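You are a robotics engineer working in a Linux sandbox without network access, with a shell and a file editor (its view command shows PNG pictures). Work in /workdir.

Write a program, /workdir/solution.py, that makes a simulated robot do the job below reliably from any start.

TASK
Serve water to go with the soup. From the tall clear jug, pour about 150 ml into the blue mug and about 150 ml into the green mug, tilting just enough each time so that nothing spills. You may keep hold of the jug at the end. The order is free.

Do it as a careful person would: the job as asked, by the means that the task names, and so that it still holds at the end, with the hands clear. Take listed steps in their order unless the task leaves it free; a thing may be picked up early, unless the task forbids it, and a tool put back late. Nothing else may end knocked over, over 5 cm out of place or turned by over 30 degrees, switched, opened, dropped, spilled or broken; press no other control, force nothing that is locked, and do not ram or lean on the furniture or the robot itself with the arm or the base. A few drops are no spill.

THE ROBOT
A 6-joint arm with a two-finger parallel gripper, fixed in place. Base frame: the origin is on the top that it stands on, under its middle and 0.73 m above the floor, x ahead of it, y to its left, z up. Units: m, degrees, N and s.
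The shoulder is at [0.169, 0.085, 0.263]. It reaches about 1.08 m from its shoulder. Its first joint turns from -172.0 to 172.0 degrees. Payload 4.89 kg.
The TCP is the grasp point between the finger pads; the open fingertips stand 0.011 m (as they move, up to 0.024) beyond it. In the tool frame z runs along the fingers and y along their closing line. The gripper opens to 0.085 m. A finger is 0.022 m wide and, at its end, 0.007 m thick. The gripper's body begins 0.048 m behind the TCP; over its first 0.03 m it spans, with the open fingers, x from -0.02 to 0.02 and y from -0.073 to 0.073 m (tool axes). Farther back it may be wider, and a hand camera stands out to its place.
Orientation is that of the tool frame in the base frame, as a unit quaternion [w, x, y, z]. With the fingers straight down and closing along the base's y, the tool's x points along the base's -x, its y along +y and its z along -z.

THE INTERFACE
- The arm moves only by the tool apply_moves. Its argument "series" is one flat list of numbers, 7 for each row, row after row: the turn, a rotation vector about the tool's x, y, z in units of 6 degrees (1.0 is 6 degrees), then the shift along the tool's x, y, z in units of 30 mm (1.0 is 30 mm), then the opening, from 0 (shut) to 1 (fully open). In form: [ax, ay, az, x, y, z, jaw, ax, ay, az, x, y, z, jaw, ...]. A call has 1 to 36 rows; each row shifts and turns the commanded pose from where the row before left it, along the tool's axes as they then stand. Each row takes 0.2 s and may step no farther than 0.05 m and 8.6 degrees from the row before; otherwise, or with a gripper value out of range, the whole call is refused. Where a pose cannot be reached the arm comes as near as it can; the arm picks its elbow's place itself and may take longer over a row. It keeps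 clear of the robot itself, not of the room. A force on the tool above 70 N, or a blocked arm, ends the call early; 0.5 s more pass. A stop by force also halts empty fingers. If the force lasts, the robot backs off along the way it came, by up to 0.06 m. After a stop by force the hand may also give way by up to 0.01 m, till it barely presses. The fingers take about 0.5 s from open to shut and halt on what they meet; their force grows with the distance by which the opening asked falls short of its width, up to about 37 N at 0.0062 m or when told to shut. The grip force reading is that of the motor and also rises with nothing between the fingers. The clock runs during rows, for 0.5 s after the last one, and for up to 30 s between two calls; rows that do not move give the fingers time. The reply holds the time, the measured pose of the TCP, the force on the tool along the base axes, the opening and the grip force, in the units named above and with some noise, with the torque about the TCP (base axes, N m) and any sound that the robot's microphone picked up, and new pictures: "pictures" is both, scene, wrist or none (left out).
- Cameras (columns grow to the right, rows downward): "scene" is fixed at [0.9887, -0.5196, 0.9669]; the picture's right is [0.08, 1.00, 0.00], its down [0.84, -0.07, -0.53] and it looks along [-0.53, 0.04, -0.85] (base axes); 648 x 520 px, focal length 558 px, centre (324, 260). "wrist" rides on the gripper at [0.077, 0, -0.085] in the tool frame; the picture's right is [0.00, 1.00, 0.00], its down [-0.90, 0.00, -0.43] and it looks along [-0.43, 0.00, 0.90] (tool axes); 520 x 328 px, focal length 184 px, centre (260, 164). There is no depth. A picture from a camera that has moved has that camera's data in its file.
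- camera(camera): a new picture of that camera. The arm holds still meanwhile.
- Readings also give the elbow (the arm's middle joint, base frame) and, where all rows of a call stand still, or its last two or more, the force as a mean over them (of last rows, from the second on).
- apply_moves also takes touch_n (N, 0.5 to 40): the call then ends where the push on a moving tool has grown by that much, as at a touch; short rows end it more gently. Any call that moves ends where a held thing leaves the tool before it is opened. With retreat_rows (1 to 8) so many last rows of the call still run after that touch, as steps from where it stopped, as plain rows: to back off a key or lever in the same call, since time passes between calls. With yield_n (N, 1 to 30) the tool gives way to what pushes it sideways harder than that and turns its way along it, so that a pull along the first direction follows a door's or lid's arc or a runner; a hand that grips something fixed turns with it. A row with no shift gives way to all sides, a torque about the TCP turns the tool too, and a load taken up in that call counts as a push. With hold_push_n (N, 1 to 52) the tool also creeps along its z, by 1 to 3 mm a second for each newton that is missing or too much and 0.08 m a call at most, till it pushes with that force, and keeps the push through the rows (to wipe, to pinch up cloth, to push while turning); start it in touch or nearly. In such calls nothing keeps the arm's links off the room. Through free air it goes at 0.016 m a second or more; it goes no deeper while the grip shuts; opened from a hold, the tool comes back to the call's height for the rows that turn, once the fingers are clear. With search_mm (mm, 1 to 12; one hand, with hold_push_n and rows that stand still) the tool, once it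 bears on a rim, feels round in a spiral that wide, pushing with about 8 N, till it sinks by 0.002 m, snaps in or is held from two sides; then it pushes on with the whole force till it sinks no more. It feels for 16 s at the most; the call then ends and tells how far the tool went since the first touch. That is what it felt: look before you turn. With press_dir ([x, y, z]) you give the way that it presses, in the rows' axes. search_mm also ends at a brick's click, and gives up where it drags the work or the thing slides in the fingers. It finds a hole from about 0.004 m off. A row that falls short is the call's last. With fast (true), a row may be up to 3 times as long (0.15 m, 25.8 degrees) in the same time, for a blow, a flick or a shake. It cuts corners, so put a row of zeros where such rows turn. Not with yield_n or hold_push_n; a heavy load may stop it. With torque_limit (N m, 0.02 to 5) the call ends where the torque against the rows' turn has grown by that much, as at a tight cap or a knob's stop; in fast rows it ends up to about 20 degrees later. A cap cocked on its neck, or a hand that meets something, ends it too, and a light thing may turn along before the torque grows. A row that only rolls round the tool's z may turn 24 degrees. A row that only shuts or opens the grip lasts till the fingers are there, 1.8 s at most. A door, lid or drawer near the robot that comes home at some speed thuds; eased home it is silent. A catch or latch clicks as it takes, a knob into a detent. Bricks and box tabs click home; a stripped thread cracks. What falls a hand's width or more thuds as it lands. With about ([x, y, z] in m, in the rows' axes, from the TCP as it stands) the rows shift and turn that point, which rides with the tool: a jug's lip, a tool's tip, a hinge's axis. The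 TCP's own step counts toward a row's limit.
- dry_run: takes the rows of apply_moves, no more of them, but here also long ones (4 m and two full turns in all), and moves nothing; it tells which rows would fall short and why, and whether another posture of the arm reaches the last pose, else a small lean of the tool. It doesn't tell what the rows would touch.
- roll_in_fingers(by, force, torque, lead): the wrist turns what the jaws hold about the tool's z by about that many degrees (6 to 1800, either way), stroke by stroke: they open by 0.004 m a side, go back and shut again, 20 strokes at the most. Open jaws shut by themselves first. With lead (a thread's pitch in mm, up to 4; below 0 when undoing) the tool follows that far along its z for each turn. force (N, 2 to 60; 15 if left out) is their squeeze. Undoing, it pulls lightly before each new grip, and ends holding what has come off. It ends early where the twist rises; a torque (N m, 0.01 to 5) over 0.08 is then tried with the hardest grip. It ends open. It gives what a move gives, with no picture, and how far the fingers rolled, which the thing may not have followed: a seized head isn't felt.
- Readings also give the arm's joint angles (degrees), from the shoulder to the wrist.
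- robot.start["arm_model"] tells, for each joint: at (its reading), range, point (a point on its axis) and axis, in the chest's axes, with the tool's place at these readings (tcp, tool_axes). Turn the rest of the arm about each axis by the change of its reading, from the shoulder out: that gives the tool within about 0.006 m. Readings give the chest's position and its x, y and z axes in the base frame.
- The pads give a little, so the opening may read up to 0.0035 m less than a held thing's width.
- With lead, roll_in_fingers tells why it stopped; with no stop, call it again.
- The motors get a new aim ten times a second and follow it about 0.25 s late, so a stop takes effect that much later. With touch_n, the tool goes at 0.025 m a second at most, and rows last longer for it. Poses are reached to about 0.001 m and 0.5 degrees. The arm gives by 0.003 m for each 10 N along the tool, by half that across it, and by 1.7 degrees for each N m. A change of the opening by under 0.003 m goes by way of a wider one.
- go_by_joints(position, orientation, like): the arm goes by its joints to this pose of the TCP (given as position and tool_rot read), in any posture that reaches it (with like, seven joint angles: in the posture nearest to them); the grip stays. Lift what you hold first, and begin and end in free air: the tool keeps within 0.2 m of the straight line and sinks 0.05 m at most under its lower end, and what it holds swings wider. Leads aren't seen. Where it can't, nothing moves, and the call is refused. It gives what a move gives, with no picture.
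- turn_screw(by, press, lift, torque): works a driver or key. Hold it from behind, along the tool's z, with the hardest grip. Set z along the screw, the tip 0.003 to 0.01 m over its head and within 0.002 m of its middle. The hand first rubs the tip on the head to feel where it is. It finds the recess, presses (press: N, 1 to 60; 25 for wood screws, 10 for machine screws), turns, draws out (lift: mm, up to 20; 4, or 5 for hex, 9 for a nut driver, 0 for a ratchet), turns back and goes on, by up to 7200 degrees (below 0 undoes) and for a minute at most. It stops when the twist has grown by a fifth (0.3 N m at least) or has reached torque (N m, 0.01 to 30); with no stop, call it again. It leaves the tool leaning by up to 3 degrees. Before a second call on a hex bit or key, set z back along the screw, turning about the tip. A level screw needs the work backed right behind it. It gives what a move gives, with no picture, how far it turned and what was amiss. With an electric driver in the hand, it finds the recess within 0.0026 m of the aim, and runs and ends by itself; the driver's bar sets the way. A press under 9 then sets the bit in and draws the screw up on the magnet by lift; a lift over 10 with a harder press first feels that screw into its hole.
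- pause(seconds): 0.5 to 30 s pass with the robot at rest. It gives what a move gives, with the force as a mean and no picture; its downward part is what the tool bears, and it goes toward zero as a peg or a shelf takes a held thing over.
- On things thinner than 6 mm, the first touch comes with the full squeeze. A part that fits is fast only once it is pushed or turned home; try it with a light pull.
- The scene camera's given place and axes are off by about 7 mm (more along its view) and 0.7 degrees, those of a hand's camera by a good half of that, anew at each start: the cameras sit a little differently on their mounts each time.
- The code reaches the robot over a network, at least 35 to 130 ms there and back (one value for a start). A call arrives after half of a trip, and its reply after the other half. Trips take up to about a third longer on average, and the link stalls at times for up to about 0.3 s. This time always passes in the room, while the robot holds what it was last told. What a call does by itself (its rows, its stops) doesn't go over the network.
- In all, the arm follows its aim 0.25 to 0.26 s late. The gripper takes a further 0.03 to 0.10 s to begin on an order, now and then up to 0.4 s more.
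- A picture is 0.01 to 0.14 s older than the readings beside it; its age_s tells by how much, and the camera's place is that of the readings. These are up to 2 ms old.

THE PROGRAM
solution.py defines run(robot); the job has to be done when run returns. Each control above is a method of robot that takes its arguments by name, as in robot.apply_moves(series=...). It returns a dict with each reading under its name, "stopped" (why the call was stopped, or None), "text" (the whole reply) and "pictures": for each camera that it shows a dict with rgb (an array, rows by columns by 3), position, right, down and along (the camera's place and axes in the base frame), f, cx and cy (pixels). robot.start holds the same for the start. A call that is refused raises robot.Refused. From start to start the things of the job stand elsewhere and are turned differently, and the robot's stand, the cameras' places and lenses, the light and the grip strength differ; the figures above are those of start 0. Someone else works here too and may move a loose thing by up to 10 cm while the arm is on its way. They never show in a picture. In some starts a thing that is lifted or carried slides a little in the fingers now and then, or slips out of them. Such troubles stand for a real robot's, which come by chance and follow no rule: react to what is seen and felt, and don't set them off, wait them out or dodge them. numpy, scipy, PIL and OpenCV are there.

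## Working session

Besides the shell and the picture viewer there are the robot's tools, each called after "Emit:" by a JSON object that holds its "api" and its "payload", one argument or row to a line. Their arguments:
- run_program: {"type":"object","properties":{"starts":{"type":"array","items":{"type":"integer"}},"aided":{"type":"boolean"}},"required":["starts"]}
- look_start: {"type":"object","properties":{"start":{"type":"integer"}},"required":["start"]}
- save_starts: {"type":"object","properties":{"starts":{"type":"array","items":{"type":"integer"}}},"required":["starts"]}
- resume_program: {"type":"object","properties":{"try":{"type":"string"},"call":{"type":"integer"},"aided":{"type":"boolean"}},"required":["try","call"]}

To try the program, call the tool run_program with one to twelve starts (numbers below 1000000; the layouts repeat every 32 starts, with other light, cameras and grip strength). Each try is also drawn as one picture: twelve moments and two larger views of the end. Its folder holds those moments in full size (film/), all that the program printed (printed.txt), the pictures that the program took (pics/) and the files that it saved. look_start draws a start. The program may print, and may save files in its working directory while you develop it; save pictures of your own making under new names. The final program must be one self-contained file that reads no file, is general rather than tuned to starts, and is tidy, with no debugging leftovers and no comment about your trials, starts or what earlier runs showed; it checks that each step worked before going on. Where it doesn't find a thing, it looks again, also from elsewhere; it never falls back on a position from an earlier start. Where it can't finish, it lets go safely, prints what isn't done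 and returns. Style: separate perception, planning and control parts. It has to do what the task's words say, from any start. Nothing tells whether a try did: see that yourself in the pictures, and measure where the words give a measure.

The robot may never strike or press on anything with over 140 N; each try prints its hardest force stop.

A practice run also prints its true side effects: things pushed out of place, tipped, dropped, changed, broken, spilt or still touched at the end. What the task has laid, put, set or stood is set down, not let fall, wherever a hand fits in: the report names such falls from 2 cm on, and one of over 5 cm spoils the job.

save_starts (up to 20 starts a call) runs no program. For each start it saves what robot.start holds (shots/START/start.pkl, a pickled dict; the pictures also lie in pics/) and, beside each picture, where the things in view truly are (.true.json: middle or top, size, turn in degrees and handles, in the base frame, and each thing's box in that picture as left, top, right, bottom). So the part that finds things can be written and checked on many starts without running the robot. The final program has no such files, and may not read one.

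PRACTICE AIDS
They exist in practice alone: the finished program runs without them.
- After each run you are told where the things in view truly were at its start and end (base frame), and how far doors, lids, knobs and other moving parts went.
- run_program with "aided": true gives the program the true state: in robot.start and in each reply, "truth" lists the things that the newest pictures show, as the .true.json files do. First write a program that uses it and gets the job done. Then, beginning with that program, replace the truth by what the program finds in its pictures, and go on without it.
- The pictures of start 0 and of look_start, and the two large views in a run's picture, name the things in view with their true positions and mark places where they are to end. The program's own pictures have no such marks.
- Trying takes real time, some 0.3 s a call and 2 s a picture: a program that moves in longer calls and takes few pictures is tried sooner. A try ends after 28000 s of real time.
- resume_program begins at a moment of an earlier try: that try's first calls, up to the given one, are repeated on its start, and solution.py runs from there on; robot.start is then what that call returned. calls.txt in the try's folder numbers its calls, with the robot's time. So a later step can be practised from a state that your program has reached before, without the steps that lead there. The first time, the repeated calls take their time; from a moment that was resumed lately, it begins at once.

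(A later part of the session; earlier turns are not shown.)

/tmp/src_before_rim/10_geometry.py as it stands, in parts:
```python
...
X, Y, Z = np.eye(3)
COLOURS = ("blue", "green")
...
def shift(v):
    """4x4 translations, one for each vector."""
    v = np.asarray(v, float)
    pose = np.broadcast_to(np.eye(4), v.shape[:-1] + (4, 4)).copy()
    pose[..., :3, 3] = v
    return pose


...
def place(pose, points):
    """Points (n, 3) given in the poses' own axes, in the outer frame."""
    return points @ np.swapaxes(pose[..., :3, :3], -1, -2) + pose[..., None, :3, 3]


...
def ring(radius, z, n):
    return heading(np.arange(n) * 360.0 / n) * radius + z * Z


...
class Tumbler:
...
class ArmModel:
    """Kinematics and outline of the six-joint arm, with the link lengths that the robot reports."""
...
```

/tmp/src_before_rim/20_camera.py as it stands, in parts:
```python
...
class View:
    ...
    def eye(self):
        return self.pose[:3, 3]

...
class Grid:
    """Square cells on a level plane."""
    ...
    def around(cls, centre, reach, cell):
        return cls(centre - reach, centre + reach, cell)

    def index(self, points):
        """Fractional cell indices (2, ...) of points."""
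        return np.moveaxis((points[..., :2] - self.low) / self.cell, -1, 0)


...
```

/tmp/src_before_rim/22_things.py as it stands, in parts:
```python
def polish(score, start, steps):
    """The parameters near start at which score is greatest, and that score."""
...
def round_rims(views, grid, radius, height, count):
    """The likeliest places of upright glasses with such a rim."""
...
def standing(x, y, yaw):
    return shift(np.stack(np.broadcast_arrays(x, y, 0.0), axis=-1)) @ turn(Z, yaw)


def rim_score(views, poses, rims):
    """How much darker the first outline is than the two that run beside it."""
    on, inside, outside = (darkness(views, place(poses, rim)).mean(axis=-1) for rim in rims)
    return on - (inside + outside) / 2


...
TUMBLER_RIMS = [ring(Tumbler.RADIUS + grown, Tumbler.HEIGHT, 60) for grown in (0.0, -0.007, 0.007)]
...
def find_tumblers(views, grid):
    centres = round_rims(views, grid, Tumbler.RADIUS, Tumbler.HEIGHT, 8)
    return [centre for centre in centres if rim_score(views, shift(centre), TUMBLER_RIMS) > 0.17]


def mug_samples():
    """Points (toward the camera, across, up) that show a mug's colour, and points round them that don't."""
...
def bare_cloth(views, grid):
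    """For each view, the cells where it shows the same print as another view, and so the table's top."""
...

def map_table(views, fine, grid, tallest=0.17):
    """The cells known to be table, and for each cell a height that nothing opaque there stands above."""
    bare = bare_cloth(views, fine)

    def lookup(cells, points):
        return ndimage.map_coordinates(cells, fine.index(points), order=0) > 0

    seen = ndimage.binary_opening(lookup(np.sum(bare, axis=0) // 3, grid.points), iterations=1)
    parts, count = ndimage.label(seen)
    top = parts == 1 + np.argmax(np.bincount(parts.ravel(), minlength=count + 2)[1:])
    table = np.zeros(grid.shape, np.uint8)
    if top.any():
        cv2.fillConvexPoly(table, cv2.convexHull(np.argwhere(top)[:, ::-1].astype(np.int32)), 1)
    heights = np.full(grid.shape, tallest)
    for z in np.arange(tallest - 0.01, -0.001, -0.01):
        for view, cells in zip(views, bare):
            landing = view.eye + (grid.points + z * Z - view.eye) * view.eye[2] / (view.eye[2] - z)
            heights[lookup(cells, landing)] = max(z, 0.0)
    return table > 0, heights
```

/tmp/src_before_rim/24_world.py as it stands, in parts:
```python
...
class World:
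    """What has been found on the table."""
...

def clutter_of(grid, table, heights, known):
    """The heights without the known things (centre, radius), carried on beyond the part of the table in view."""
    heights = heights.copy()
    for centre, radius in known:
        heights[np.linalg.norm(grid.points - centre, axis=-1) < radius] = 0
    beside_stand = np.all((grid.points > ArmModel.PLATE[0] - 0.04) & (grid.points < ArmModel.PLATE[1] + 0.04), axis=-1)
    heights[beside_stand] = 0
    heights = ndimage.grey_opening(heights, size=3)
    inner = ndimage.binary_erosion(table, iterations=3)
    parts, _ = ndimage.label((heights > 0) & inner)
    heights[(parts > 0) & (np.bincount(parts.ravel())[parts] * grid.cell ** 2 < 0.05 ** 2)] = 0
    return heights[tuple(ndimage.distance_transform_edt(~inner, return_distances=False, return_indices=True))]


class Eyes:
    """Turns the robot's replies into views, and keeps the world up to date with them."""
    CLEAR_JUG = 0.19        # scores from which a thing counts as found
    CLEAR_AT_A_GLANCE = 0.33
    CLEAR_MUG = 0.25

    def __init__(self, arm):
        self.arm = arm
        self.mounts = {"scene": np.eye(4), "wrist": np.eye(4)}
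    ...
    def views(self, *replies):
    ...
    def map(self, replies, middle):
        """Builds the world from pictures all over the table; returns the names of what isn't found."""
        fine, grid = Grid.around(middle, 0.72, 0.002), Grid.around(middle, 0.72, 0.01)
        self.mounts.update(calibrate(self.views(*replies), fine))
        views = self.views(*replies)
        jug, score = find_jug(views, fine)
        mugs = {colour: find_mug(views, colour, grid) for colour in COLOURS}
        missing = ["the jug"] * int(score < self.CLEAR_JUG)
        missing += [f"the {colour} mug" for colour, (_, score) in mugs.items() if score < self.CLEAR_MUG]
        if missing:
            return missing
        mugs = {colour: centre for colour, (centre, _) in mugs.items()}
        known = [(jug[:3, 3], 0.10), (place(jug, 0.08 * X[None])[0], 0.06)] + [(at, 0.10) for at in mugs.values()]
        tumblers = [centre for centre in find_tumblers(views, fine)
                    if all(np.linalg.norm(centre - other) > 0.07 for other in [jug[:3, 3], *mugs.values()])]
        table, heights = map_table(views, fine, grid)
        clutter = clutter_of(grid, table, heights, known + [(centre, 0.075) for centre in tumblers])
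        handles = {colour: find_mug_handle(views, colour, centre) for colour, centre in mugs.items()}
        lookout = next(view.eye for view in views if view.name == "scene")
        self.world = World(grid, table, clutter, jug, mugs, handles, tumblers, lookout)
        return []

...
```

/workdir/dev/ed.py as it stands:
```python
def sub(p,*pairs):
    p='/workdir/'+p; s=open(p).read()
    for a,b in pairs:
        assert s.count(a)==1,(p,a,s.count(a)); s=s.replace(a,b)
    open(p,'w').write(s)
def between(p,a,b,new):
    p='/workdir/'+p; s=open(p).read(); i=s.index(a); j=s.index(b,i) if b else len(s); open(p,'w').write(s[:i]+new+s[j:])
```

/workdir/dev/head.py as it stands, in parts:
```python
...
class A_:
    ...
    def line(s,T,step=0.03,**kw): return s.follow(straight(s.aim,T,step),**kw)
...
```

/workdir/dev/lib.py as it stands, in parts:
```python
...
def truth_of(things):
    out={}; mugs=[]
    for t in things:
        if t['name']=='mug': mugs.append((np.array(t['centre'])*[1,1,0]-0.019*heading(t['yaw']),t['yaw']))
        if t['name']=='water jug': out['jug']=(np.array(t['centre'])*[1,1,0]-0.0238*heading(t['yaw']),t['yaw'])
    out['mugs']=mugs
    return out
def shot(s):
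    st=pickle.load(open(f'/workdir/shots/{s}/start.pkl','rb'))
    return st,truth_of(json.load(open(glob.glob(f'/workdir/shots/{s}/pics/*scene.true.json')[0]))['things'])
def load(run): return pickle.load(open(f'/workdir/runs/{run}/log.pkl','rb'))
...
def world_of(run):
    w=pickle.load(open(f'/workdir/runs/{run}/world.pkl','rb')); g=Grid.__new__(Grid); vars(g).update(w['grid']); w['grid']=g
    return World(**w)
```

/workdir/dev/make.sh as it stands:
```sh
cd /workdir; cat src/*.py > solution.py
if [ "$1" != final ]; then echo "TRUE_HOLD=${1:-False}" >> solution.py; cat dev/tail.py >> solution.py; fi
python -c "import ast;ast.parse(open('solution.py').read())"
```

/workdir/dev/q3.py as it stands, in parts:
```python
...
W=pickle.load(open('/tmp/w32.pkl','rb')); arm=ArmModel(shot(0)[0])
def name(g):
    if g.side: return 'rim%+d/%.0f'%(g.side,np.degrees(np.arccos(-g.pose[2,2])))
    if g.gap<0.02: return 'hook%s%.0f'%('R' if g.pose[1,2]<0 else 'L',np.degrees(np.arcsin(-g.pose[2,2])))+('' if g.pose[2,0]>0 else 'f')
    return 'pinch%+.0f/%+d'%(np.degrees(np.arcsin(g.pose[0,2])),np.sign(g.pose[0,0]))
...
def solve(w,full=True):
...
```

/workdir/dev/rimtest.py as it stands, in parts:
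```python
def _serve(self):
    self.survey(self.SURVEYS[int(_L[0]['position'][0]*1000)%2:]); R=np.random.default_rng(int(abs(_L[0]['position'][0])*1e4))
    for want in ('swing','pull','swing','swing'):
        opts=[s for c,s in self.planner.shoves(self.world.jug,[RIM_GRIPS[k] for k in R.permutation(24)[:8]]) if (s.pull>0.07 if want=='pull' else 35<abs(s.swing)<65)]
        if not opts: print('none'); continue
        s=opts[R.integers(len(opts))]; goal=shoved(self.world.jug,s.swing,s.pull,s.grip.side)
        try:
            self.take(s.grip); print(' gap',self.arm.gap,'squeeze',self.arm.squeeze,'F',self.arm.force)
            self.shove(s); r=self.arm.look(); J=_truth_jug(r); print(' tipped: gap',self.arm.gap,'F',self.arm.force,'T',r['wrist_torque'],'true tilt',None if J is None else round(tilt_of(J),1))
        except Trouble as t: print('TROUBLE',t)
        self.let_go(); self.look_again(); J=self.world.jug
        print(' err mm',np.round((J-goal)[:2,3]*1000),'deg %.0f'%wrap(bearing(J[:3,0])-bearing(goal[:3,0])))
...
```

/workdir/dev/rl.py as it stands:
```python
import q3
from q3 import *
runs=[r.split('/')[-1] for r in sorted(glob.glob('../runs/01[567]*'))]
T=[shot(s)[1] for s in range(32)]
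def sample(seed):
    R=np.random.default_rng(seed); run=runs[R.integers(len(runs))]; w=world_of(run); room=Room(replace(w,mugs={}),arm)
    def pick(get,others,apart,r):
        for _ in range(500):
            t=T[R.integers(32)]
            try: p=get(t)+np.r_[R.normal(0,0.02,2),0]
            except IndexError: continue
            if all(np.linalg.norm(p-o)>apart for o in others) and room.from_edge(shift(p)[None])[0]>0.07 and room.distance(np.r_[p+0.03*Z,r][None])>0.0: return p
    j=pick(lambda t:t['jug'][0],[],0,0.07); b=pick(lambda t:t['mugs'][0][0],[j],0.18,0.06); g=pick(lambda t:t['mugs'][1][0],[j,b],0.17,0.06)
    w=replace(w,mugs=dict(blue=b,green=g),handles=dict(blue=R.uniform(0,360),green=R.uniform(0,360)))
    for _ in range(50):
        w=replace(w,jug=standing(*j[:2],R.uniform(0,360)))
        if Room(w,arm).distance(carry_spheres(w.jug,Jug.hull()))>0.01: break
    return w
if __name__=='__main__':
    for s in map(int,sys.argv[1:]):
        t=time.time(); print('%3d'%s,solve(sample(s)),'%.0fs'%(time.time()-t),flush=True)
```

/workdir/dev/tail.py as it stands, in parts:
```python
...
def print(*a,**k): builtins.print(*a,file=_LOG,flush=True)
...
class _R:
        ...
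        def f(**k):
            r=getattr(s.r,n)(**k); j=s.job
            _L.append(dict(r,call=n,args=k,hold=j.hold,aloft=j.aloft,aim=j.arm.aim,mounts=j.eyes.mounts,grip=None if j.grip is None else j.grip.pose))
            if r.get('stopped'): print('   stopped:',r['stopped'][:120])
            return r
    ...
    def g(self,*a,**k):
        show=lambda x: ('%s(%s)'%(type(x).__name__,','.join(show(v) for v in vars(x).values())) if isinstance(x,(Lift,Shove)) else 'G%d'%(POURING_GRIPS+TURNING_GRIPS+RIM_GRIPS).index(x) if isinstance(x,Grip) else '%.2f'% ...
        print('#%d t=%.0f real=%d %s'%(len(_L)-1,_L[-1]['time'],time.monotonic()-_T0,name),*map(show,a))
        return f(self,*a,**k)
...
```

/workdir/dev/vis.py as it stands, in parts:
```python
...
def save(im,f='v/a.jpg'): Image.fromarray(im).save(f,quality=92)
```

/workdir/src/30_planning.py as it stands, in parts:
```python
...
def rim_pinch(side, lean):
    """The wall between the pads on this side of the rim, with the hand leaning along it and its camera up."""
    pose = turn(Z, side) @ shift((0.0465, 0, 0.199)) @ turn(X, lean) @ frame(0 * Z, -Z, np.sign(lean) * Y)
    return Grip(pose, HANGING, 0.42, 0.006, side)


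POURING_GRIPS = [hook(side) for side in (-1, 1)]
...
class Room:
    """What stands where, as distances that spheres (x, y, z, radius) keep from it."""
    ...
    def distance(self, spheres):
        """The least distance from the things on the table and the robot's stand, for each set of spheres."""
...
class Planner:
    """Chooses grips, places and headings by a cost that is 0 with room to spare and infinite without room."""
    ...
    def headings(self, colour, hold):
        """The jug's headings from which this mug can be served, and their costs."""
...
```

```bash
cd /workdir/runs; for s in 174 166 169 183; do echo == $s; grep -v "let_go\|stand_up\|look_closely\|take\|has had" 019_start$s/out.txt | sed 's/^#.* shove //; s/squeeze/S/; s/true tilt//; s/ tipped: //' | tr '\n' ';' | sed 's/  */ /g'; grep look_closely 019_start$s/out.txt | head -1; done; cd ../dev; export OMP_NUM_THREADS=1; cat > maps.py <<'E'
from q4 import *
ims=[]
for run in sys.argv[1:]:
    w=world_of(run); size=420; k=size/1.3; im=np.full((size,size,3),255,np.uint8); f=lambda p:(int((0.1-p[1])*k),int((1.0-p[0])*k))
    for i,j in np.argwhere(w.table):
        h=w.clutter[i,j]; cv2.circle(im,f(w.grid.points[i,j]),2,(250,225,235) if h<0.005 else (int(200-1100*h),)*3,-1)
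    for c,col in zip(w.mugs.values(),[(0,0,255),(0,160,0)]): cv2.circle(im,f(c),int(0.039*k),col,-1)
    for c in w.tumblers: cv2.circle(im,f(c),int(0.039*k),(0,0,0),1)
    J=w.jug; cv2.circle(im,f(J[:3,3]),int(0.058*k),(255,0,0),2); cv2.line(im,f(J[:3,3]),f(place(J,0.11*X[None])[0]),(255,0,0),3); ims.append(im)
save(np.hstack(ims),'../v/a.jpg')
E
python maps.py 019_start174 019_start166 019_start169 019_start183
```

```text
== 174
#0 t=0 real=0 survey .; gap 0.0081 S 39.9 F [-1.04 -2.02 0.06];Shove(G42,40.00,0.00);gap 0.0081 F [-0.28 0.56 0.51] T [-0.45, -0.09, -0.01] 7.9; err mm [3. 4.] deg 6; gap 0.0079 S 39.8 F [ 0.43 -2.22 0.24];Shove(G42,0.00,0.16);gap 0.0079 F [ 0.46 -1.42 -6.54] T [-0.46, -0.04, -0.02] 5.1; err mm [4. 5.] deg 5; gap 0.0084 S 40.0 F [-0.66 -2.85 2.55];Shove(G43,40.00,0.00);gap 0.0082 F [ 1.42 2.13 -3.95] T [0.43, -0.53, 0.15] 6.9; err mm [ 1. -2.] deg 0; gap 0.0068 S 39.8 F [-1.4 1.09 0.63];Shove(G28,-40.00,0.00);gap 0.0068 F [ 1.48 -0.22 3.44] T [0.48, 0.44, -0.05] 7.8; err mm [-2. -2.] deg 2;#26 t=44 real=54 look_closely
== 166
#0 t=0 real=0 survey .;TROUBLE the fingers have not shut on the handle as they should; err mm [-41. 13.] deg 51; gap 0.0097 S 34.5 F [-1.11 -1.71 0.39];Shove(G34,0.00,0.10);gap 0.0092 F [-0.63 -1.64 -7.5 ] T [-0.42, 0.33, 0.0] 7.1; err mm [7. 0.] deg 5; gap 0.0083 S 34.9 F [ 0.36 -2.96 2.59];Shove(G43,50.00,0.00);gap 0.0088 F [-0.49 0.66 -0.81] T [0.24, -0.36, 0.04] 5.8; err mm [ 0. -2.] deg -1; gap 0.0074 S 33.9 F [ 2.4 -0.81 0.14];Shove(G37,40.00,0.00);gap 0.0067 F [-2.32 0.63 2.2 ] T [0.12, -0.28, 0.02] 8.9; err mm [-2. -8.] deg -6;#26 t=47 real=57 look_closely
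== 169
#0 t=0 real=0 survey .; gap 0.0073 S 28.0 F [-0.99 -2.24 0.12];Shove(G36,50.00,0.00);gap 0.0077 F [-0.77 -0.28 -3.3 ] T [-0.32, -0.06, -0.03] 7.0; err mm [5. 2.] deg 6; gap 0.0109 S 28.0 F [ 0.53 -0.98 0.09];Shove(G38,0.00,0.08);gap 0.0098 F [ 0.81 -0.48 -5.57] T [-0.4, -0.1, 0.02] 7.8; err mm [5. 6.] deg 7; gap 0.0073 S 27.4 F [-1.73 0.99 1.21];Shove(G25,-50.00,0.00);gap 0.0073 F [-1.32 0.61 -3.12] T [0.54, 0.27, 0.09] 5.9; err mm [ 5. -0.] deg -7; gap 0.0077 S 27.7 F [-2.55 -0.36 0.48];Shove(G32,60.00,0.00);gap 0.0069 F [0.21 0.91 0.5 ] T [-0.56, -0.01, 0.03] 8.0; err mm [5. 2.] deg 4;#26 t=43 real=53 look_closely
== 183
#0 t=0 real=0 survey .; gap 0.0108 S 23.1 F [2.47 0.16 2.02];Shove(G39,40.00,0.00);gap 0.0108 F [-0.58 -1.25 0.17] T [0.36, 0.01, 0.03] 6.9; err mm [2. 3.] deg 1; gap 0.0072 S 22.5 F [-2.11 0.77 0.08];Shove(G20,0.00,0.08);gap 0.0072 F [-0.57 -1.11 -4.31] T [-0.38, 0.15, 0.03] 8.0; err mm [ 3. -1.] deg 4; gap 0.0079 S 22.9 F [-0.91 -3.64 2.59];Shove(G22,50.00,0.00);gap 0.0079 F [-0.08 2.38 4.82] T [-0.3, -0.2, 0.03] 8.0; err mm [1. 6.] deg -1;TROUBLE the fingers have not shut on the handle as they should; err mm [ 8. 35.] deg -38;#26 t=42 real=53 look_closely
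```

View /workdir/v/a.jpg

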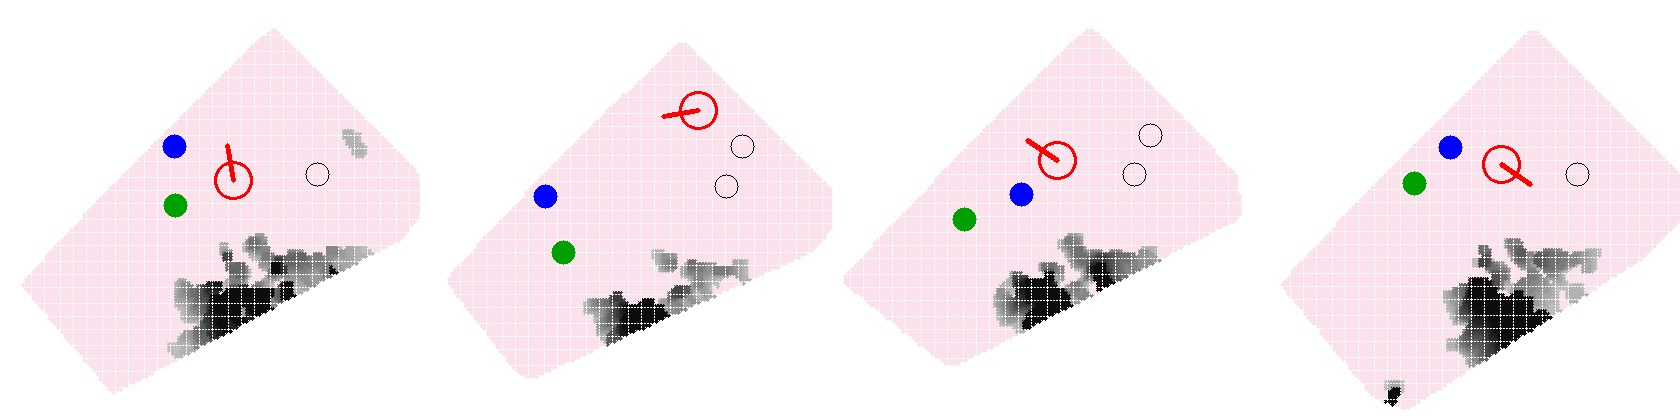

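```bash
cd /workdir/dev; export OMP_NUM_THREADS=1; cat > tb.py <<'E'
from lib import *
def things(L):
    out={}
    for r in L:
        for t in r.get('truth',[]):
            if 'piece' not in t['name'] and t['name'] not in('water jug','mug'): out.setdefault((t['name'],*np.round(t['centre'][:2],2)),t)
    return list(out.values())
def survey_views(L):
    E=Eyes(ArmModel(L[0])); E.mounts=L[-1]['mounts']; R=[]
    for r in L[2:]:
        if r.get('pictures'):
            R.append(r)
            if 'scene' in r['pictures']: break
    return E.views(*R)
RUNS=[r.split('/')[-1] for r in sorted(glob.glob('../runs/01[5-9]*'))]
if __name__=='__main__':
    D={}
    for run in RUNS:
        L=load(run); T=things(L); w=world_of(run); D[run]=(survey_views(L),T,truth_of(L[0]['truth']))
        for r in L:
            if run[:3]=='019' and r.get('call')=='apply_moves' and r['args']['series'][-1]==0 and r['finger_gap']>0.011: print(run,r['finger_gap'])
    print(sorted({(t['name'],round(t.get('top_z',t.get('foot_top_z',[0,0])[1]),2),round(max(t.get('size',[0])[:2]),2)) for v in D.values() for t in v[1]}))
    o=[]
    for run,(V,T,tr) in D.items():
        w=world_of(run); fine=Grid.around(w.grid.points[72,72],0.72,0.002); tb=[np.array(t['centre'])*[1,1,0] for t in T if t['name']=='tumbler']
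        C=round_rims(V,fine,Tumbler.RADIUS,Tumbler.HEIGHT,8); S=[rim_score(V,shift(c),TUMBLER_RIMS) for c in C]
        true=[max([s for c,s in zip(C,S) if np.linalg.norm(c-t)<0.015],default=0) for t in tb]
        false=max([s for c,s in zip(C,S) if all(np.linalg.norm(c-t)>0.07 for t in tb+[tr['jug'][0]]+list(w.mugs.values()))],default=0)
        o.append('%s %s/%.2f'%(run[9:],','.join('%.2f'%s for s in true),false))
    print(' | '.join(o))
E
python tb.py
```

```text
019_start166 0.012
019_start183 0.0112
[('almond oil bottle', 0.15, 0.04), ('bottle cap', 0.15, 0.03), ('bread plate', 0.04, 0.19), ('bread slice', 0.06, 0), ('glass serving bowl', 0.11, 0.19), ('olive oil bottle', 0.15, 0.04), ('serving tray', 0.02, 0.37), ('side plate', 0.02, 0.17), ('soup bowl', 0.06, 0.13), ('soup spoon', 0.05, 0.12), ('soup spoon', 0.07, 0.12), ('steel ladle', 0.1, 0.3), ('tumbler', 0.09, 0.08)]
11 0.33,0.24/0.07 | 16 0.33,0.27/0.09 | 23 0.26,0.17/0.09 | 5 0.24,0.32/0.08 | 131 0.31,0.23/0.09 | 132 0.33,0.27/0.09 | 134 0.34,0.23/0.08 | 135 0.36,0.24/0.11 | 137 0.35,0.25/0.09 | 138 0.33,0.23/0.08 | 140 0.24,0.19/0.07 | 142 0.38,0.27/0.08 | 143 0.26,0.39/0.07 | 145 0.38,0.30/0.07 | 147 0.28,0.22/0.08 | 148 0.29,0.23/0.10 | 150 0.20,0.34/0.06 | 152 0.41,0.25/0.07 | 153 0.39,0.27/0.10 | 154 0.31,0.17/0.08 | 156 0.30,0.25/0.07 | 157 0.33,0.24/0.11 | 158 0.46,0.38/0.11 | 159 0.37,0.23/0.08 | 166 0.35,0.17/0.09 | 169 0.29,0.19/0.05 | 174 0.21,0.13/0.06 | 183 0.19,0.14/0.07
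```

```bash
cd /workdir/dev; export OMP_NUM_THREADS=1; cat > tb2.py <<'E'
from tb import *
o=[]; worst={}; TS=[]; FS=[]
for run in RUNS:
    L=load(run); T=things(L); w=world_of(run); V=survey_views(L); tr=truth_of(L[0]['truth'])
    fine=Grid.around(w.grid.points[72,72],0.72,0.002); tb=[np.array(t['centre'])*[1,1,0] for t in T if t['name']=='tumbler']
    C=round_rims(V,fine,Tumbler.RADIUS,Tumbler.HEIGHT,12)
    def sc(c):
        N=sorted(V,key=lambda v:np.linalg.norm(v.eye-c))[:7]
        return polish(lambda v:rim_score(N,shift(np.r_[v,0]),TUMBLER_RIMS),c[:2],(0.002,0.002))[1]
    S=[sc(c) for c in C]
    TS+=[max([s for c,s in zip(C,S) if np.linalg.norm(c-t)<0.015],default=0) for t in tb]
    FS+=[max([s for c,s in zip(C,S) if all(np.linalg.norm(c-t)>0.07 for t in tb+[tr['jug'][0]]+list(w.mugs.values()))],default=0)]
    room=Room(replace(w,mugs={},tumblers=[]),ArmModel(L[0]))
    for t in T:
        if t['name'] in('soup bowl','side plate','bread plate','glass serving bowl','almond oil bottle','olive oil bottle'):
            p=ring(t['size'][0]/2,t['foot_top_z'][1]*(0.6 if 'bread' in t['name'] else 1),16)+np.array(t['centre'])*[1,1,0]
        elif t['name'] in('soup spoon','steel ladle'): p=np.array(t['handles'])
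        else: continue
        worst.setdefault(t['name'],[]).append(int(1000*room.distance(np.c_[p,0*p[:,0]][:,None]).max()))
print(np.round(sorted(TS)[:8],2),np.round(sorted(FS)[-8:],2))
for k,v in worst.items(): print(k,sorted(v))
E
python tb2.py
```

```text
[0.18 0.18 0.19 0.22 0.22 0.24 0.25 0.25] [0.11 0.11 0.12 0.12 0.12 0.12 0.12 0.15]
steel ladle [4, 15, 15, 15, 19, 28, 28, 29, 30, 30, 32, 32, 33, 33, 34, 34, 34, 34, 34, 34, 36, 36, 43, 59, 71, 77, 95, 102]
soup bowl [12, 16, 22, 22, 31, 33, 34, 35, 37, 38, 43, 44, 47, 51, 54, 55, 55, 57, 57, 58, 60, 61, 62, 68, 68, 69, 81, 87]
soup spoon [-5, -5, -5, -5, -5, -5, -5, -5, -5, -5, -5, -5, -5, -5, -5, -5, -5, -5, -5, -5, -5, -5, -5, -4, 16, 24, 31, 53, 57]
bread plate [25, 28, 34, 36, 38, 38, 39, 40, 41, 43, 45, 45, 49, 54, 55, 58, 58, 61, 61, 67, 69, 70, 73, 73, 75, 77, 86]
side plate [26, 40, 41, 45, 46, 46, 46, 47, 49, 51, 52, 54, 54, 54, 54, 57, 57, 57, 58, 58, 59, 59, 59, 61, 63, 66, 69, 74]
glass serving bowl [-5, -5, -5, 0, 8, 8, 18, 21, 22, 24, 25, 31, 37, 43, 46]
olive oil bottle [-5, -5, -5, -5, 25, 27, 49, 69, 89, 100, 103]
almond oil bottle [0, 8]
```

```bash
cd /workdir/dev; export OMP_NUM_THREADS=1; python - <<'E'
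from ed import *
between('src/22_things.py','def find_tumblers(','def mug_samples(','''def find_tumblers(views, grid):
    found = []
    for centre in round_rims(views, grid, Tumbler.RADIUS, Tumbler.HEIGHT, 12):
        nearest = sorted(views, key=lambda view: np.linalg.norm(view.eye - centre))[:7]
        best, score = polish(lambda v: rim_score(nearest, standing(*v, 0), TUMBLER_RIMS), centre[:2], (0.002, 0.002))
        found += [np.r_[best, 0]] if score > 0.14 else []
    return found


''')
E
cat > tb3.py <<'E'
from tb import *
D={}
for run in RUNS:
    L=load(run); V=survey_views(L); w=world_of(run); fine=Grid.around(w.grid.points[72,72],0.72,0.002)
    bare=bare_cloth(V,fine); tr=truth_of(L[0]['truth'])
    D[run]=dict(eyes=[v.eye for v in V],bare=np.packbits(np.array(bare)>0,axis=-1),n=fine.shape,T=things(L),jug=standing(*tr['jug'][0][:2],tr['jug'][1]),tumblers=find_tumblers(V,fine))
pickle.dump(D,open('/tmp/bare.pkl','wb'))
E
time python tb3.py
```

```text
real	1m38.289s
user	1m25.097s
sys	0m11.362s
```

```bash
cd /workdir/dev; export OMP_NUM_THREADS=1; cat > tb4.py <<'E'
from tb import *
D=pickle.load(open('/tmp/bare.pkl','rb')); arm=ArmModel(shot(0)[0])
def outline(t):
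    if t['name'] in('soup bowl','side plate','bread plate','glass serving bowl','almond oil bottle','olive oil bottle'):
        return ring(t['size'][0]/2,t['foot_top_z'][1]*(0.6 if 'bread' in t['name'] else 1),16)+np.array(t['centre'])*[1,1,0]
    if t['name'] in('soup spoon','steel ladle'): return np.array(t['handles'])
def setup(run):
    d=D[run]; w=world_of(run); fine=Grid.around(w.grid.points[72,72],0.72,0.002)
    bare=np.unpackbits(d['bare'],axis=-1)[...,:d['n'][1]]; J=d['jug']
    tumblers=[c for c in d['tumblers'] if all(np.linalg.norm(c-o)>0.07 for o in [J[:3,3],*w.mugs.values()])]
    return d,replace(w,jug=J,tumblers=tumblers),fine,bare
def votes(d,w,fine,bare):
    out=[]
    for z in np.arange(0,0.171,0.01):
        out.append(sum(ndimage.map_coordinates(c,fine.index(e+(w.grid.points+z*Z-e)*e[2]/(e[2]-z)),order=0)>0 for e,c in zip(d['eyes'],bare)))
    return np.array(out)
def pic(w,H,T,size=400):
    k=size/1.0; im=np.full((size,size,3),255,np.uint8); f=lambda p:(int((-0.1-p[1])*k),int((0.9-p[0])*k))
    for i,j in np.argwhere(w.table):
        h=H[i,j]; cv2.circle(im,f(w.grid.points[i,j]),3,(250,225,235) if h<0.005 else (int(200-1100*h),)*3,-1)
    for c,col in zip(w.mugs.values(),[(0,0,255),(0,160,0)]): cv2.circle(im,f(c),int(0.039*k),col,1)
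    for c in w.tumblers: cv2.circle(im,f(c),int(0.039*k),(0,0,0),1)
    J=w.jug; cv2.circle(im,f(J[:3,3]),int(0.058*k),(255,0,0),1); cv2.line(im,f(J[:3,3]),f(place(J,0.11*X[None])[0]),(255,0,0),2)
    for t in T:
        p=outline(t)
        for q in p if p is not None else []: cv2.circle(im,f(q),2,(255,120,0),-1)
    return im
if __name__=='__main__':
    cols=[]
    for run in sys.argv[1:]:
        d,w,fine,bare=setup(run); v=votes(d,w,fine,bare); col=[pic(w,w.clutter,d['T'])]
        for need in (1,2):
            occ=(v[0]<need)&ndimage.binary_erosion(w.table,iterations=3); H=occ*0.01
            for k in range(1,len(v)): occ=(v[k]<need)&ndimage.binary_dilation(occ,iterations=2); H[occ]=0.01*(k+1)
            col.append(pic(w,np.minimum(H,0.17),d['T']))
        cols.append(np.vstack(col))
    save(np.hstack(cols),'../v/a.jpg')
E
python tb4.py 019_start166 015_start16 016_start148 017_start153
```

```text
(no output)
```

View /workdir/v/a.jpg

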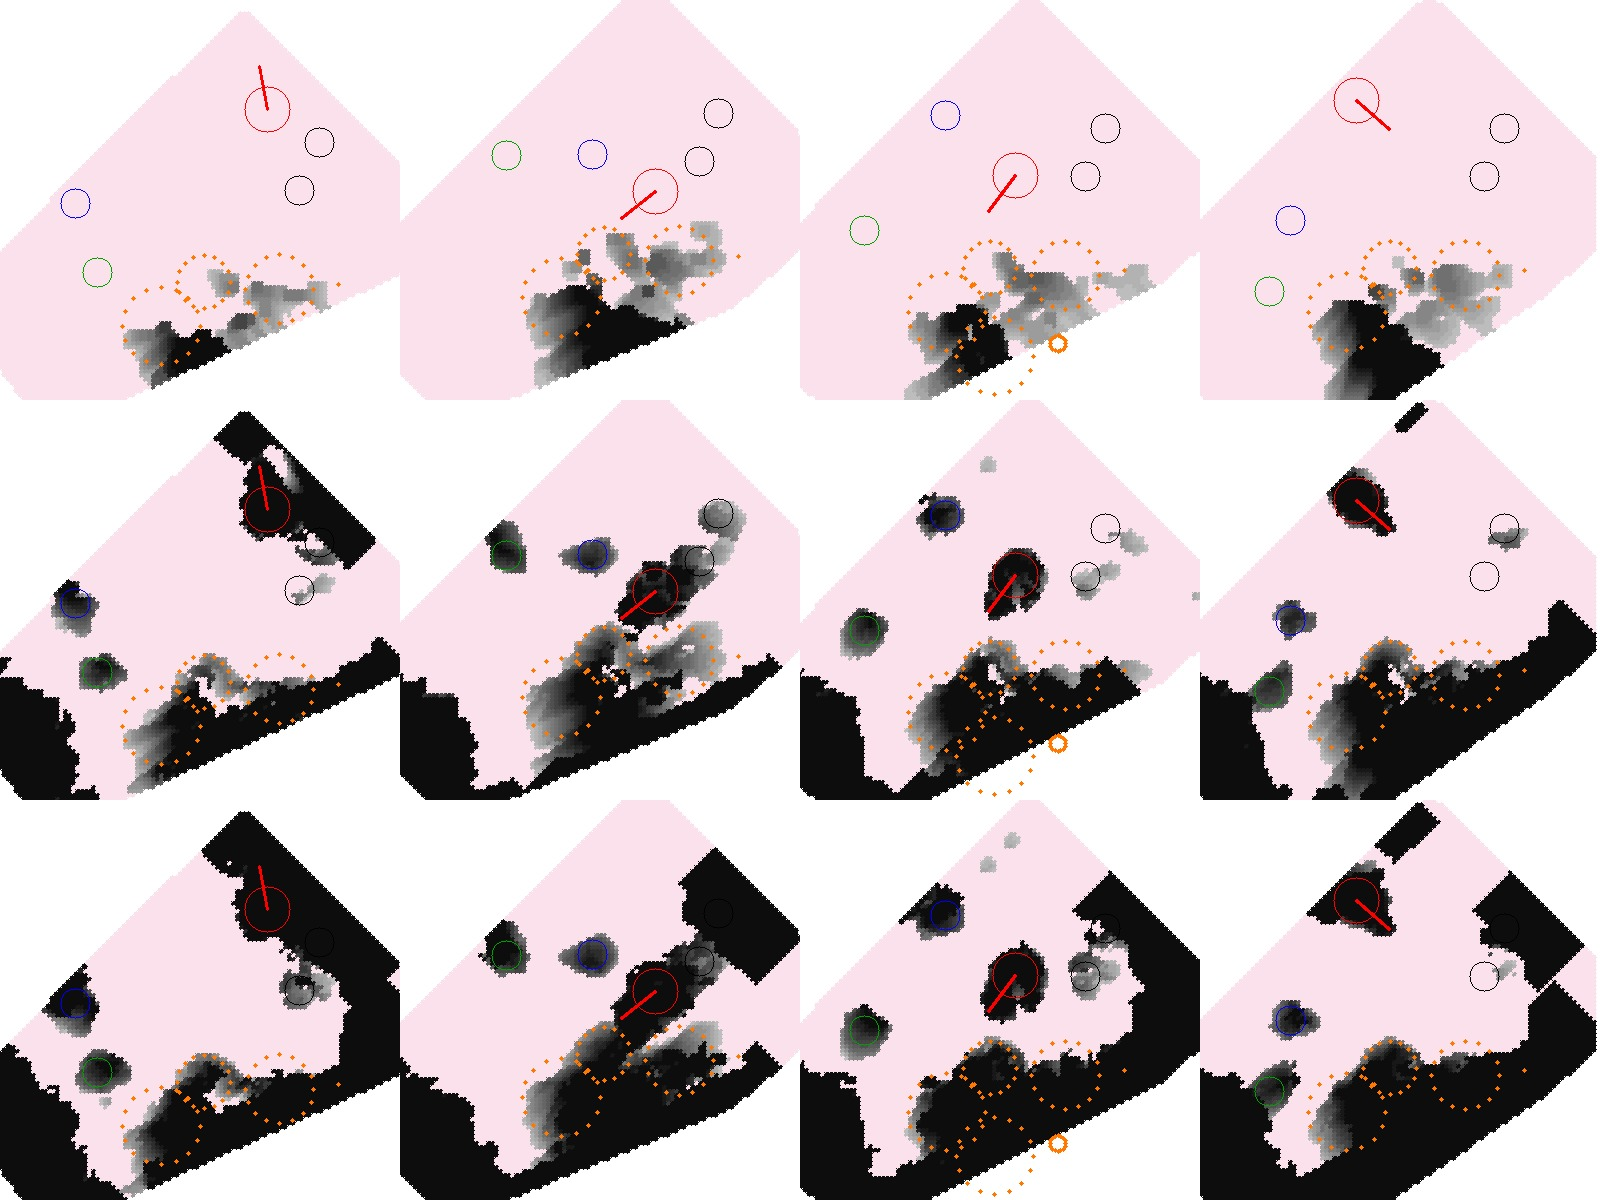

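```bash
cd /workdir/dev; export OMP_NUM_THREADS=1; python - <<'E'
from ed import *
sub('src/22_things.py',
('''def map_table(views, fine, grid, tallest=0.17):
    """The cells known to be table, and for each cell a height that nothing opaque there stands above."""
''','''def map_table(views, fine, grid, tallest=0.17):
    """The cells known to be table, and layer by layer from the cloth up, those that no camera has seen through."""
'''),
('''    heights = np.full(grid.shape, tallest)
    for z in np.arange(tallest - 0.01, -0.001, -0.01):
        for view, cells in zip(views, bare):
            landing = view.eye + (grid.points + z * Z - view.eye) * view.eye[2] / (view.eye[2] - z)
            heights[lookup(cells, landing)] = max(z, 0.0)
    return table > 0, heights
''','''    unseen = np.ones((round(tallest / grid.cell),) + grid.shape, bool)
    for layer, z in zip(unseen, itertools.count(0.0, grid.cell)):
        for view, cells in zip(views, bare):
            landing = view.eye + (grid.points + z * Z - view.eye) * view.eye[2] / (view.eye[2] - z)
            layer &= ~lookup(cells, landing)
    return table > 0, unseen
'''))
between('src/24_world.py','def clutter_of(','class Eyes:','''def clutter_of(grid, table, unseen, known):
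    """The heights of all but the known things (centre, radius), carried on beyond the part of the table in view.

    Things are built up from their feet through what is unseen, and may spread on the way, as bowls and plates do.
    """
    inner = ndimage.binary_erosion(table, iterations=3)
    beside_stand = np.all((grid.points > ArmModel.PLATE[0] - 0.04) & (grid.points < ArmModel.PLATE[1] + 0.04), axis=-1)
    unseen = unseen & ~beside_stand
    for centre, radius in known:
        unseen &= np.linalg.norm(grid.points - centre, axis=-1) > radius
    parts, _ = ndimage.label(ndimage.binary_opening(unseen[0], np.ones((3, 3))) & inner)
    solid = (parts > 0) & (np.bincount(parts.ravel())[parts] * grid.cell ** 2 >= 0.05 ** 2)
    near_feet = ndimage.distance_transform_edt(~solid, sampling=grid.cell) < 0.08
    heights = np.zeros(grid.shape)
    for layer, top in zip(unseen, itertools.count(grid.cell, grid.cell)):
        solid = layer & near_feet & ndimage.binary_dilation(solid, iterations=3)
        heights[solid] = top
    return heights[tuple(ndimage.distance_transform_edt(~inner, return_distances=False, return_indices=True))]


''')
sub('src/24_world.py',('table, heights = map_table','table, unseen = map_table'),('clutter_of(grid, table, heights, known +','clutter_of(grid, table, unseen, known +'))
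sub('src/30_planning.py',('HANGING, 0.42, 0.006, side)','HANGING, 0.42, 0.009, side)'))
E
cat > tb5.py <<'E'
from tb4 import *
import q3,__main__
worst={}; ims=[]; W={}
for run in D:
    d,w,fine,bare=setup(run); v=votes(d,w,fine,bare)[:17]; J=w.jug
    known=[(J[:3,3],0.10),(place(J,0.08*X[None])[0],0.06)]+[(at,0.10) for at in w.mugs.values()]+[(c,0.075) for c in w.tumblers]
    w=replace(w,clutter=clutter_of(w.grid,w.table,v==0,known)); W[run]={**vars(w),'grid':vars(w.grid)}
    room=Room(replace(w,mugs={},tumblers=[]),arm)
    for t in d['T']:
        p=outline(t)
        if p is not None: worst.setdefault(t['name'],[]).append(int(1000*room.distance(np.c_[p,0*p[:,0]][:,None]).max()))
    if run in ('019_start166','015_start16','016_start148','017_start153'): ims.append(pic(w,w.clutter,d['T']))
for k,v in worst.items(): print(k,np.percentile(v,(50,75,90,100)).round())
print([len(w['tumblers']) for w in W.values()])
save(np.hstack(ims),'../v/a.jpg'); pickle.dump(W,open('/tmp/wnew.pkl','wb'))
E
python tb5.py
```

```text
steel ladle [-5. -1. 20. 56.]
soup bowl [-2.  3.  6. 43.]
soup spoon [-5. -5. -5. -5.]
bread plate [21. 26. 32. 34.]
side plate [36. 44. 46. 51.]
glass serving bowl [-5. -5. -5. -5.]
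olive oil bottle [-5. -5. -5. -5.]
almond oil bottle [-5. -5. -5. -5.]
[2, 2, 2, 2, 2, 2, 2, 2, 2, 2, 2, 2, 2, 2, 2, 2, 2, 2, 2, 2, 2, 2, 3, 2, 2, 2, 2, 2]
```

View /workdir/v/a.jpg

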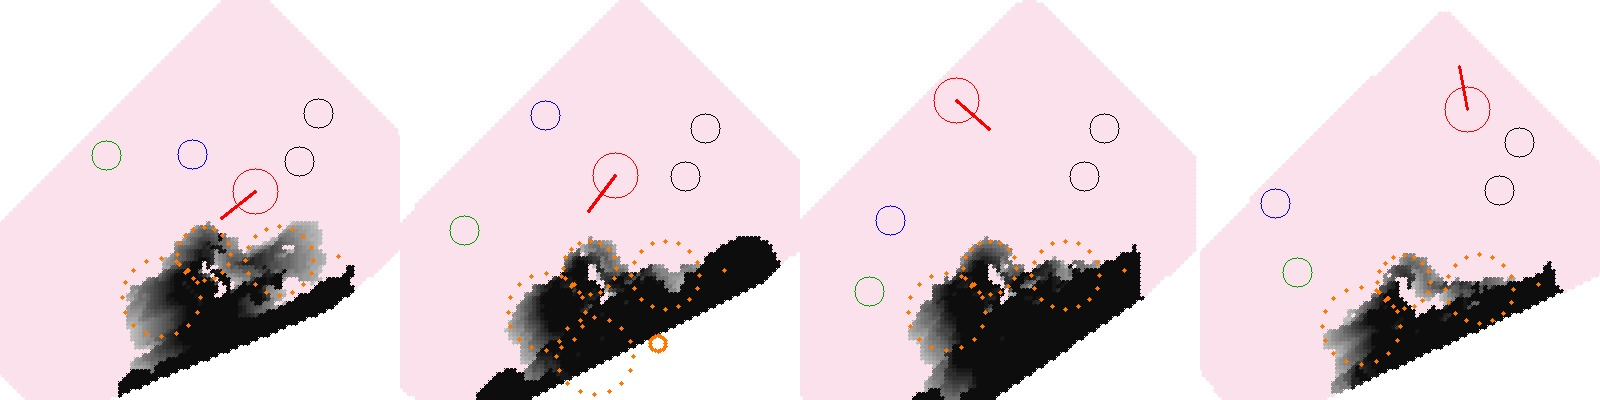

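```bash
cd /workdir/dev; export OMP_NUM_THREADS=1; python - <<'E'
from ed import *
sub('src/24_world.py',
('''    beside_stand = np.all((grid.points > ArmModel.PLATE[0] - 0.04) & (grid.points < ArmModel.PLATE[1] + 0.04), axis=-1)
    unseen = unseen & ~beside_stand
    for centre, radius in known:
        unseen &= np.linalg.norm(grid.points - centre, axis=-1) > radius
''','''    unknown = np.any((grid.points < ArmModel.PLATE[0] - 0.04) | (grid.points > ArmModel.PLATE[1] + 0.04), axis=-1)
    for centre, radius in known:
        unknown &= np.linalg.norm(grid.points - centre, axis=-1) > radius
    unseen = unseen & unknown
'''),
('''        heights[solid] = top
''','''        heights[solid] = top
    flat_rims = unknown & ndimage.binary_dilation((heights > 0) & inner, iterations=4)
    heights = np.maximum(heights, 0.025 * flat_rims)
'''))
sub('dev/rl.py',("runs=[r.split('/')[-1] for r in sorted(glob.glob('../runs/01[567]*'))]","""WN=pickle.load(open('/tmp/wnew.pkl','rb')); runs=list(WN)
def world_of(run):
    w=dict(WN[run]); g=Grid.__new__(Grid); vars(g).update(w['grid']); w['grid']=g; return World(**w)"""),
("solve(sample(s))","solve(sample(s) if s>=0 else world_of(runs[s]))+(' '+runs[s] if s<0 else '')"))
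E
python tb5.py | head -5
(timeout 540 python rl.py $(seq -28 -15) $(seq 0 99) > /tmp/r1.txt & timeout 540 python rl.py $(seq -14 -1) $(seq 100 199) > /tmp/r2.txt; wait); cat /tmp/r1.txt /tmp/r2.txt | wc -l; grep -h "FAIL\|NOWAY\|NONE\|LOOP" /tmp/r1.txt /tmp/r2.txt | cut -c1-200; grep -h start /tmp/r1.txt /tmp/r2.txt | awk '{n=gsub(/->/,""); r=gsub(/rim/,""); printf "%s:%d/%d ",substr($NF,10),n,r}'; echo; grep -hv start /tmp/r1.txt /tmp/r2.txt | awk '{n=gsub(/->/,""); c[n]++; if(/rim/)r++} END{for(k in c)print k,c[k]; print "rim",r}'
```

```text
steel ladle [-5. -1. 14. 17.]
soup bowl [-2.  3.  6. 40.]
soup spoon [-5. -5. -5. -5.]
bread plate [11. 11. 12. 32.]
side plate [10. 12. 15. 17.]
228
:1/0 :3/2 :1/0 :1/0 :0/0 :2/0 :0/0 :1/0 :1/0 :1/0 :3/0 :1/0 :1/0 :1/0 :1/0 :1/0 :0/0 :1/0 :1/0 :1/0 :1/0 :1/0 :1/0 :1/0 :0/0 :1/0 :1/0 :1/0 
0 44
1 128
2 24
3 4
rim 23
```

```bash
cd /workdir; grep -h "start16$\|start140\|start23$\|start132" /tmp/r1.txt /tmp/r2.txt | sed 's/edge [^ ]*//' | cut -c1-260; awk 'length>120{print FILENAME": "FNR}' src/*.py; bash dev/make.sh final; python -m pyflakes solution.py 2>&1 | head; grep -n -B3 -A1 "^def darkness\|^def summits\|^def blurred_maps\|^@dataclass$" solution.py | cut -c1-70 | head -40
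```

```text
-23 D0.84 rel 105  serve 0.0,0.0 -> pinch+0/-1 +20/0.00 D0.82 rel 126 -> pinch+0/-1 +0/0.02 D0.81 rel 125 => hookR-0 skid0.5 0.00/0.00 q5=-117(0.3) q5=-109(0.2) down D0.88 rel  64 q5=-121 016_start132 3s
-18 D0.84 rel -36  serve 0.0,inf -> pinch+12/-1 -30/0.00 D0.82 rel -65 -> pinch+12/-1 +0/0.08 D0.85 rel -60 -> pinch+12/+1 -150/0.00 D0.79 rel 145 => hookR-0 skid0.5 0.00/0.00 q5=-18(0.6) q5=135(1.0) down D0.52 rel-102 q5=100 016_start140 8s
python3.13: No module named pyflakes
467-    return start + best.x * steps, -best.fun
468-
469-
470:def summits(scores, grid, apart, count):
471-    """The grid's points with the highest scores that are no neare
--
473-    return [grid.points[tuple(top)] for top in sorted(tops, key=la
474-
475-
476:def darkness(views, points):
477-    """How clearly the views agree that a thin dark line runs thro
--
621-    return table > 0, unseen
622-
623-
624:def blurred_maps(maps, blur):
625-    return np.array([cv2.GaussianBlur(image, (0, 0), blur) for ima
--
686-    return holds(best)[0]
687-
688-
689:@dataclass
690-class World:
```

```bash
cd /workdir; grep -h "^ *-2[78] " /tmp/r1.txt | sed 's/edge [^ ]*//' | cut -c1-300; cd dev; export OMP_NUM_THREADS=1; python - <<'E'
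import q4
from q4 import *
from rl import world_of
for run in ('015_start16','016_start140'):
    w=world_of(run); P=Planner(arm,w)
    print(run,[(name(g),c,[(int(y),round(float(k),1)) for y,k in zip(*P.headings(c,g.pose))][::3]) for g in POURING_GRIPS for c in COLOURS])
E
```

```text
-28 D1.01 rel  86  serve 0.0,0.0 -> hookR42f +0/0.04 D1.01 rel  84 => hookR-0 skid0.5 0.01/0.00 q5=-30(0.3) q5=-63(0.2) down D0.82 rel 112 q5=-53 015_start11 2s
-27 D0.82 rel-168  serve 0.0,0.0 -> rim-55/30 +0/0.08 D0.77 rel-172 -> rim-125/30 -80/0.00 D0.79 rel 112 -> pinch+0/-1 -10/0.00 D0.80 rel 102 => hookR-0 skid0.5 0.60/0.28 q5=-118(0.2) q5=-113(0.2) down D0.89 rel  74 q5=-108 015_start16 16s
015_start16 [('hookR-0', 'blue', [(10, 0.8), (40, 0.0), (130, 0.0)]), ('hookR-0', 'green', [(30, 0.2), (60, 0.0), (90, 0.0), (140, 0.0), (170, 0.0), (200, 0.9)]), ('hookL-0', 'blue', [(230, 0.0)]), ('hookL-0', 'green', [(170, 1.0), (200, 0.0), (230, 0.0), (320, 1.2)])]
016_start140 [('hookR-0', 'blue', [(0, 0.1), (30, 0.0), (60, 0.0)]), ('hookR-0', 'green', [(210, 1.0), (240, 0.2), (270, 0.0), (300, 1.7)]), ('hookL-0', 'blue', []), ('hookL-0', 'green', [(0, 0.0), (30, 0.0), (60, 0.0), (90, 0.0), (290, 0.4), (320, 0.9), (350, 0.3)])]
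```

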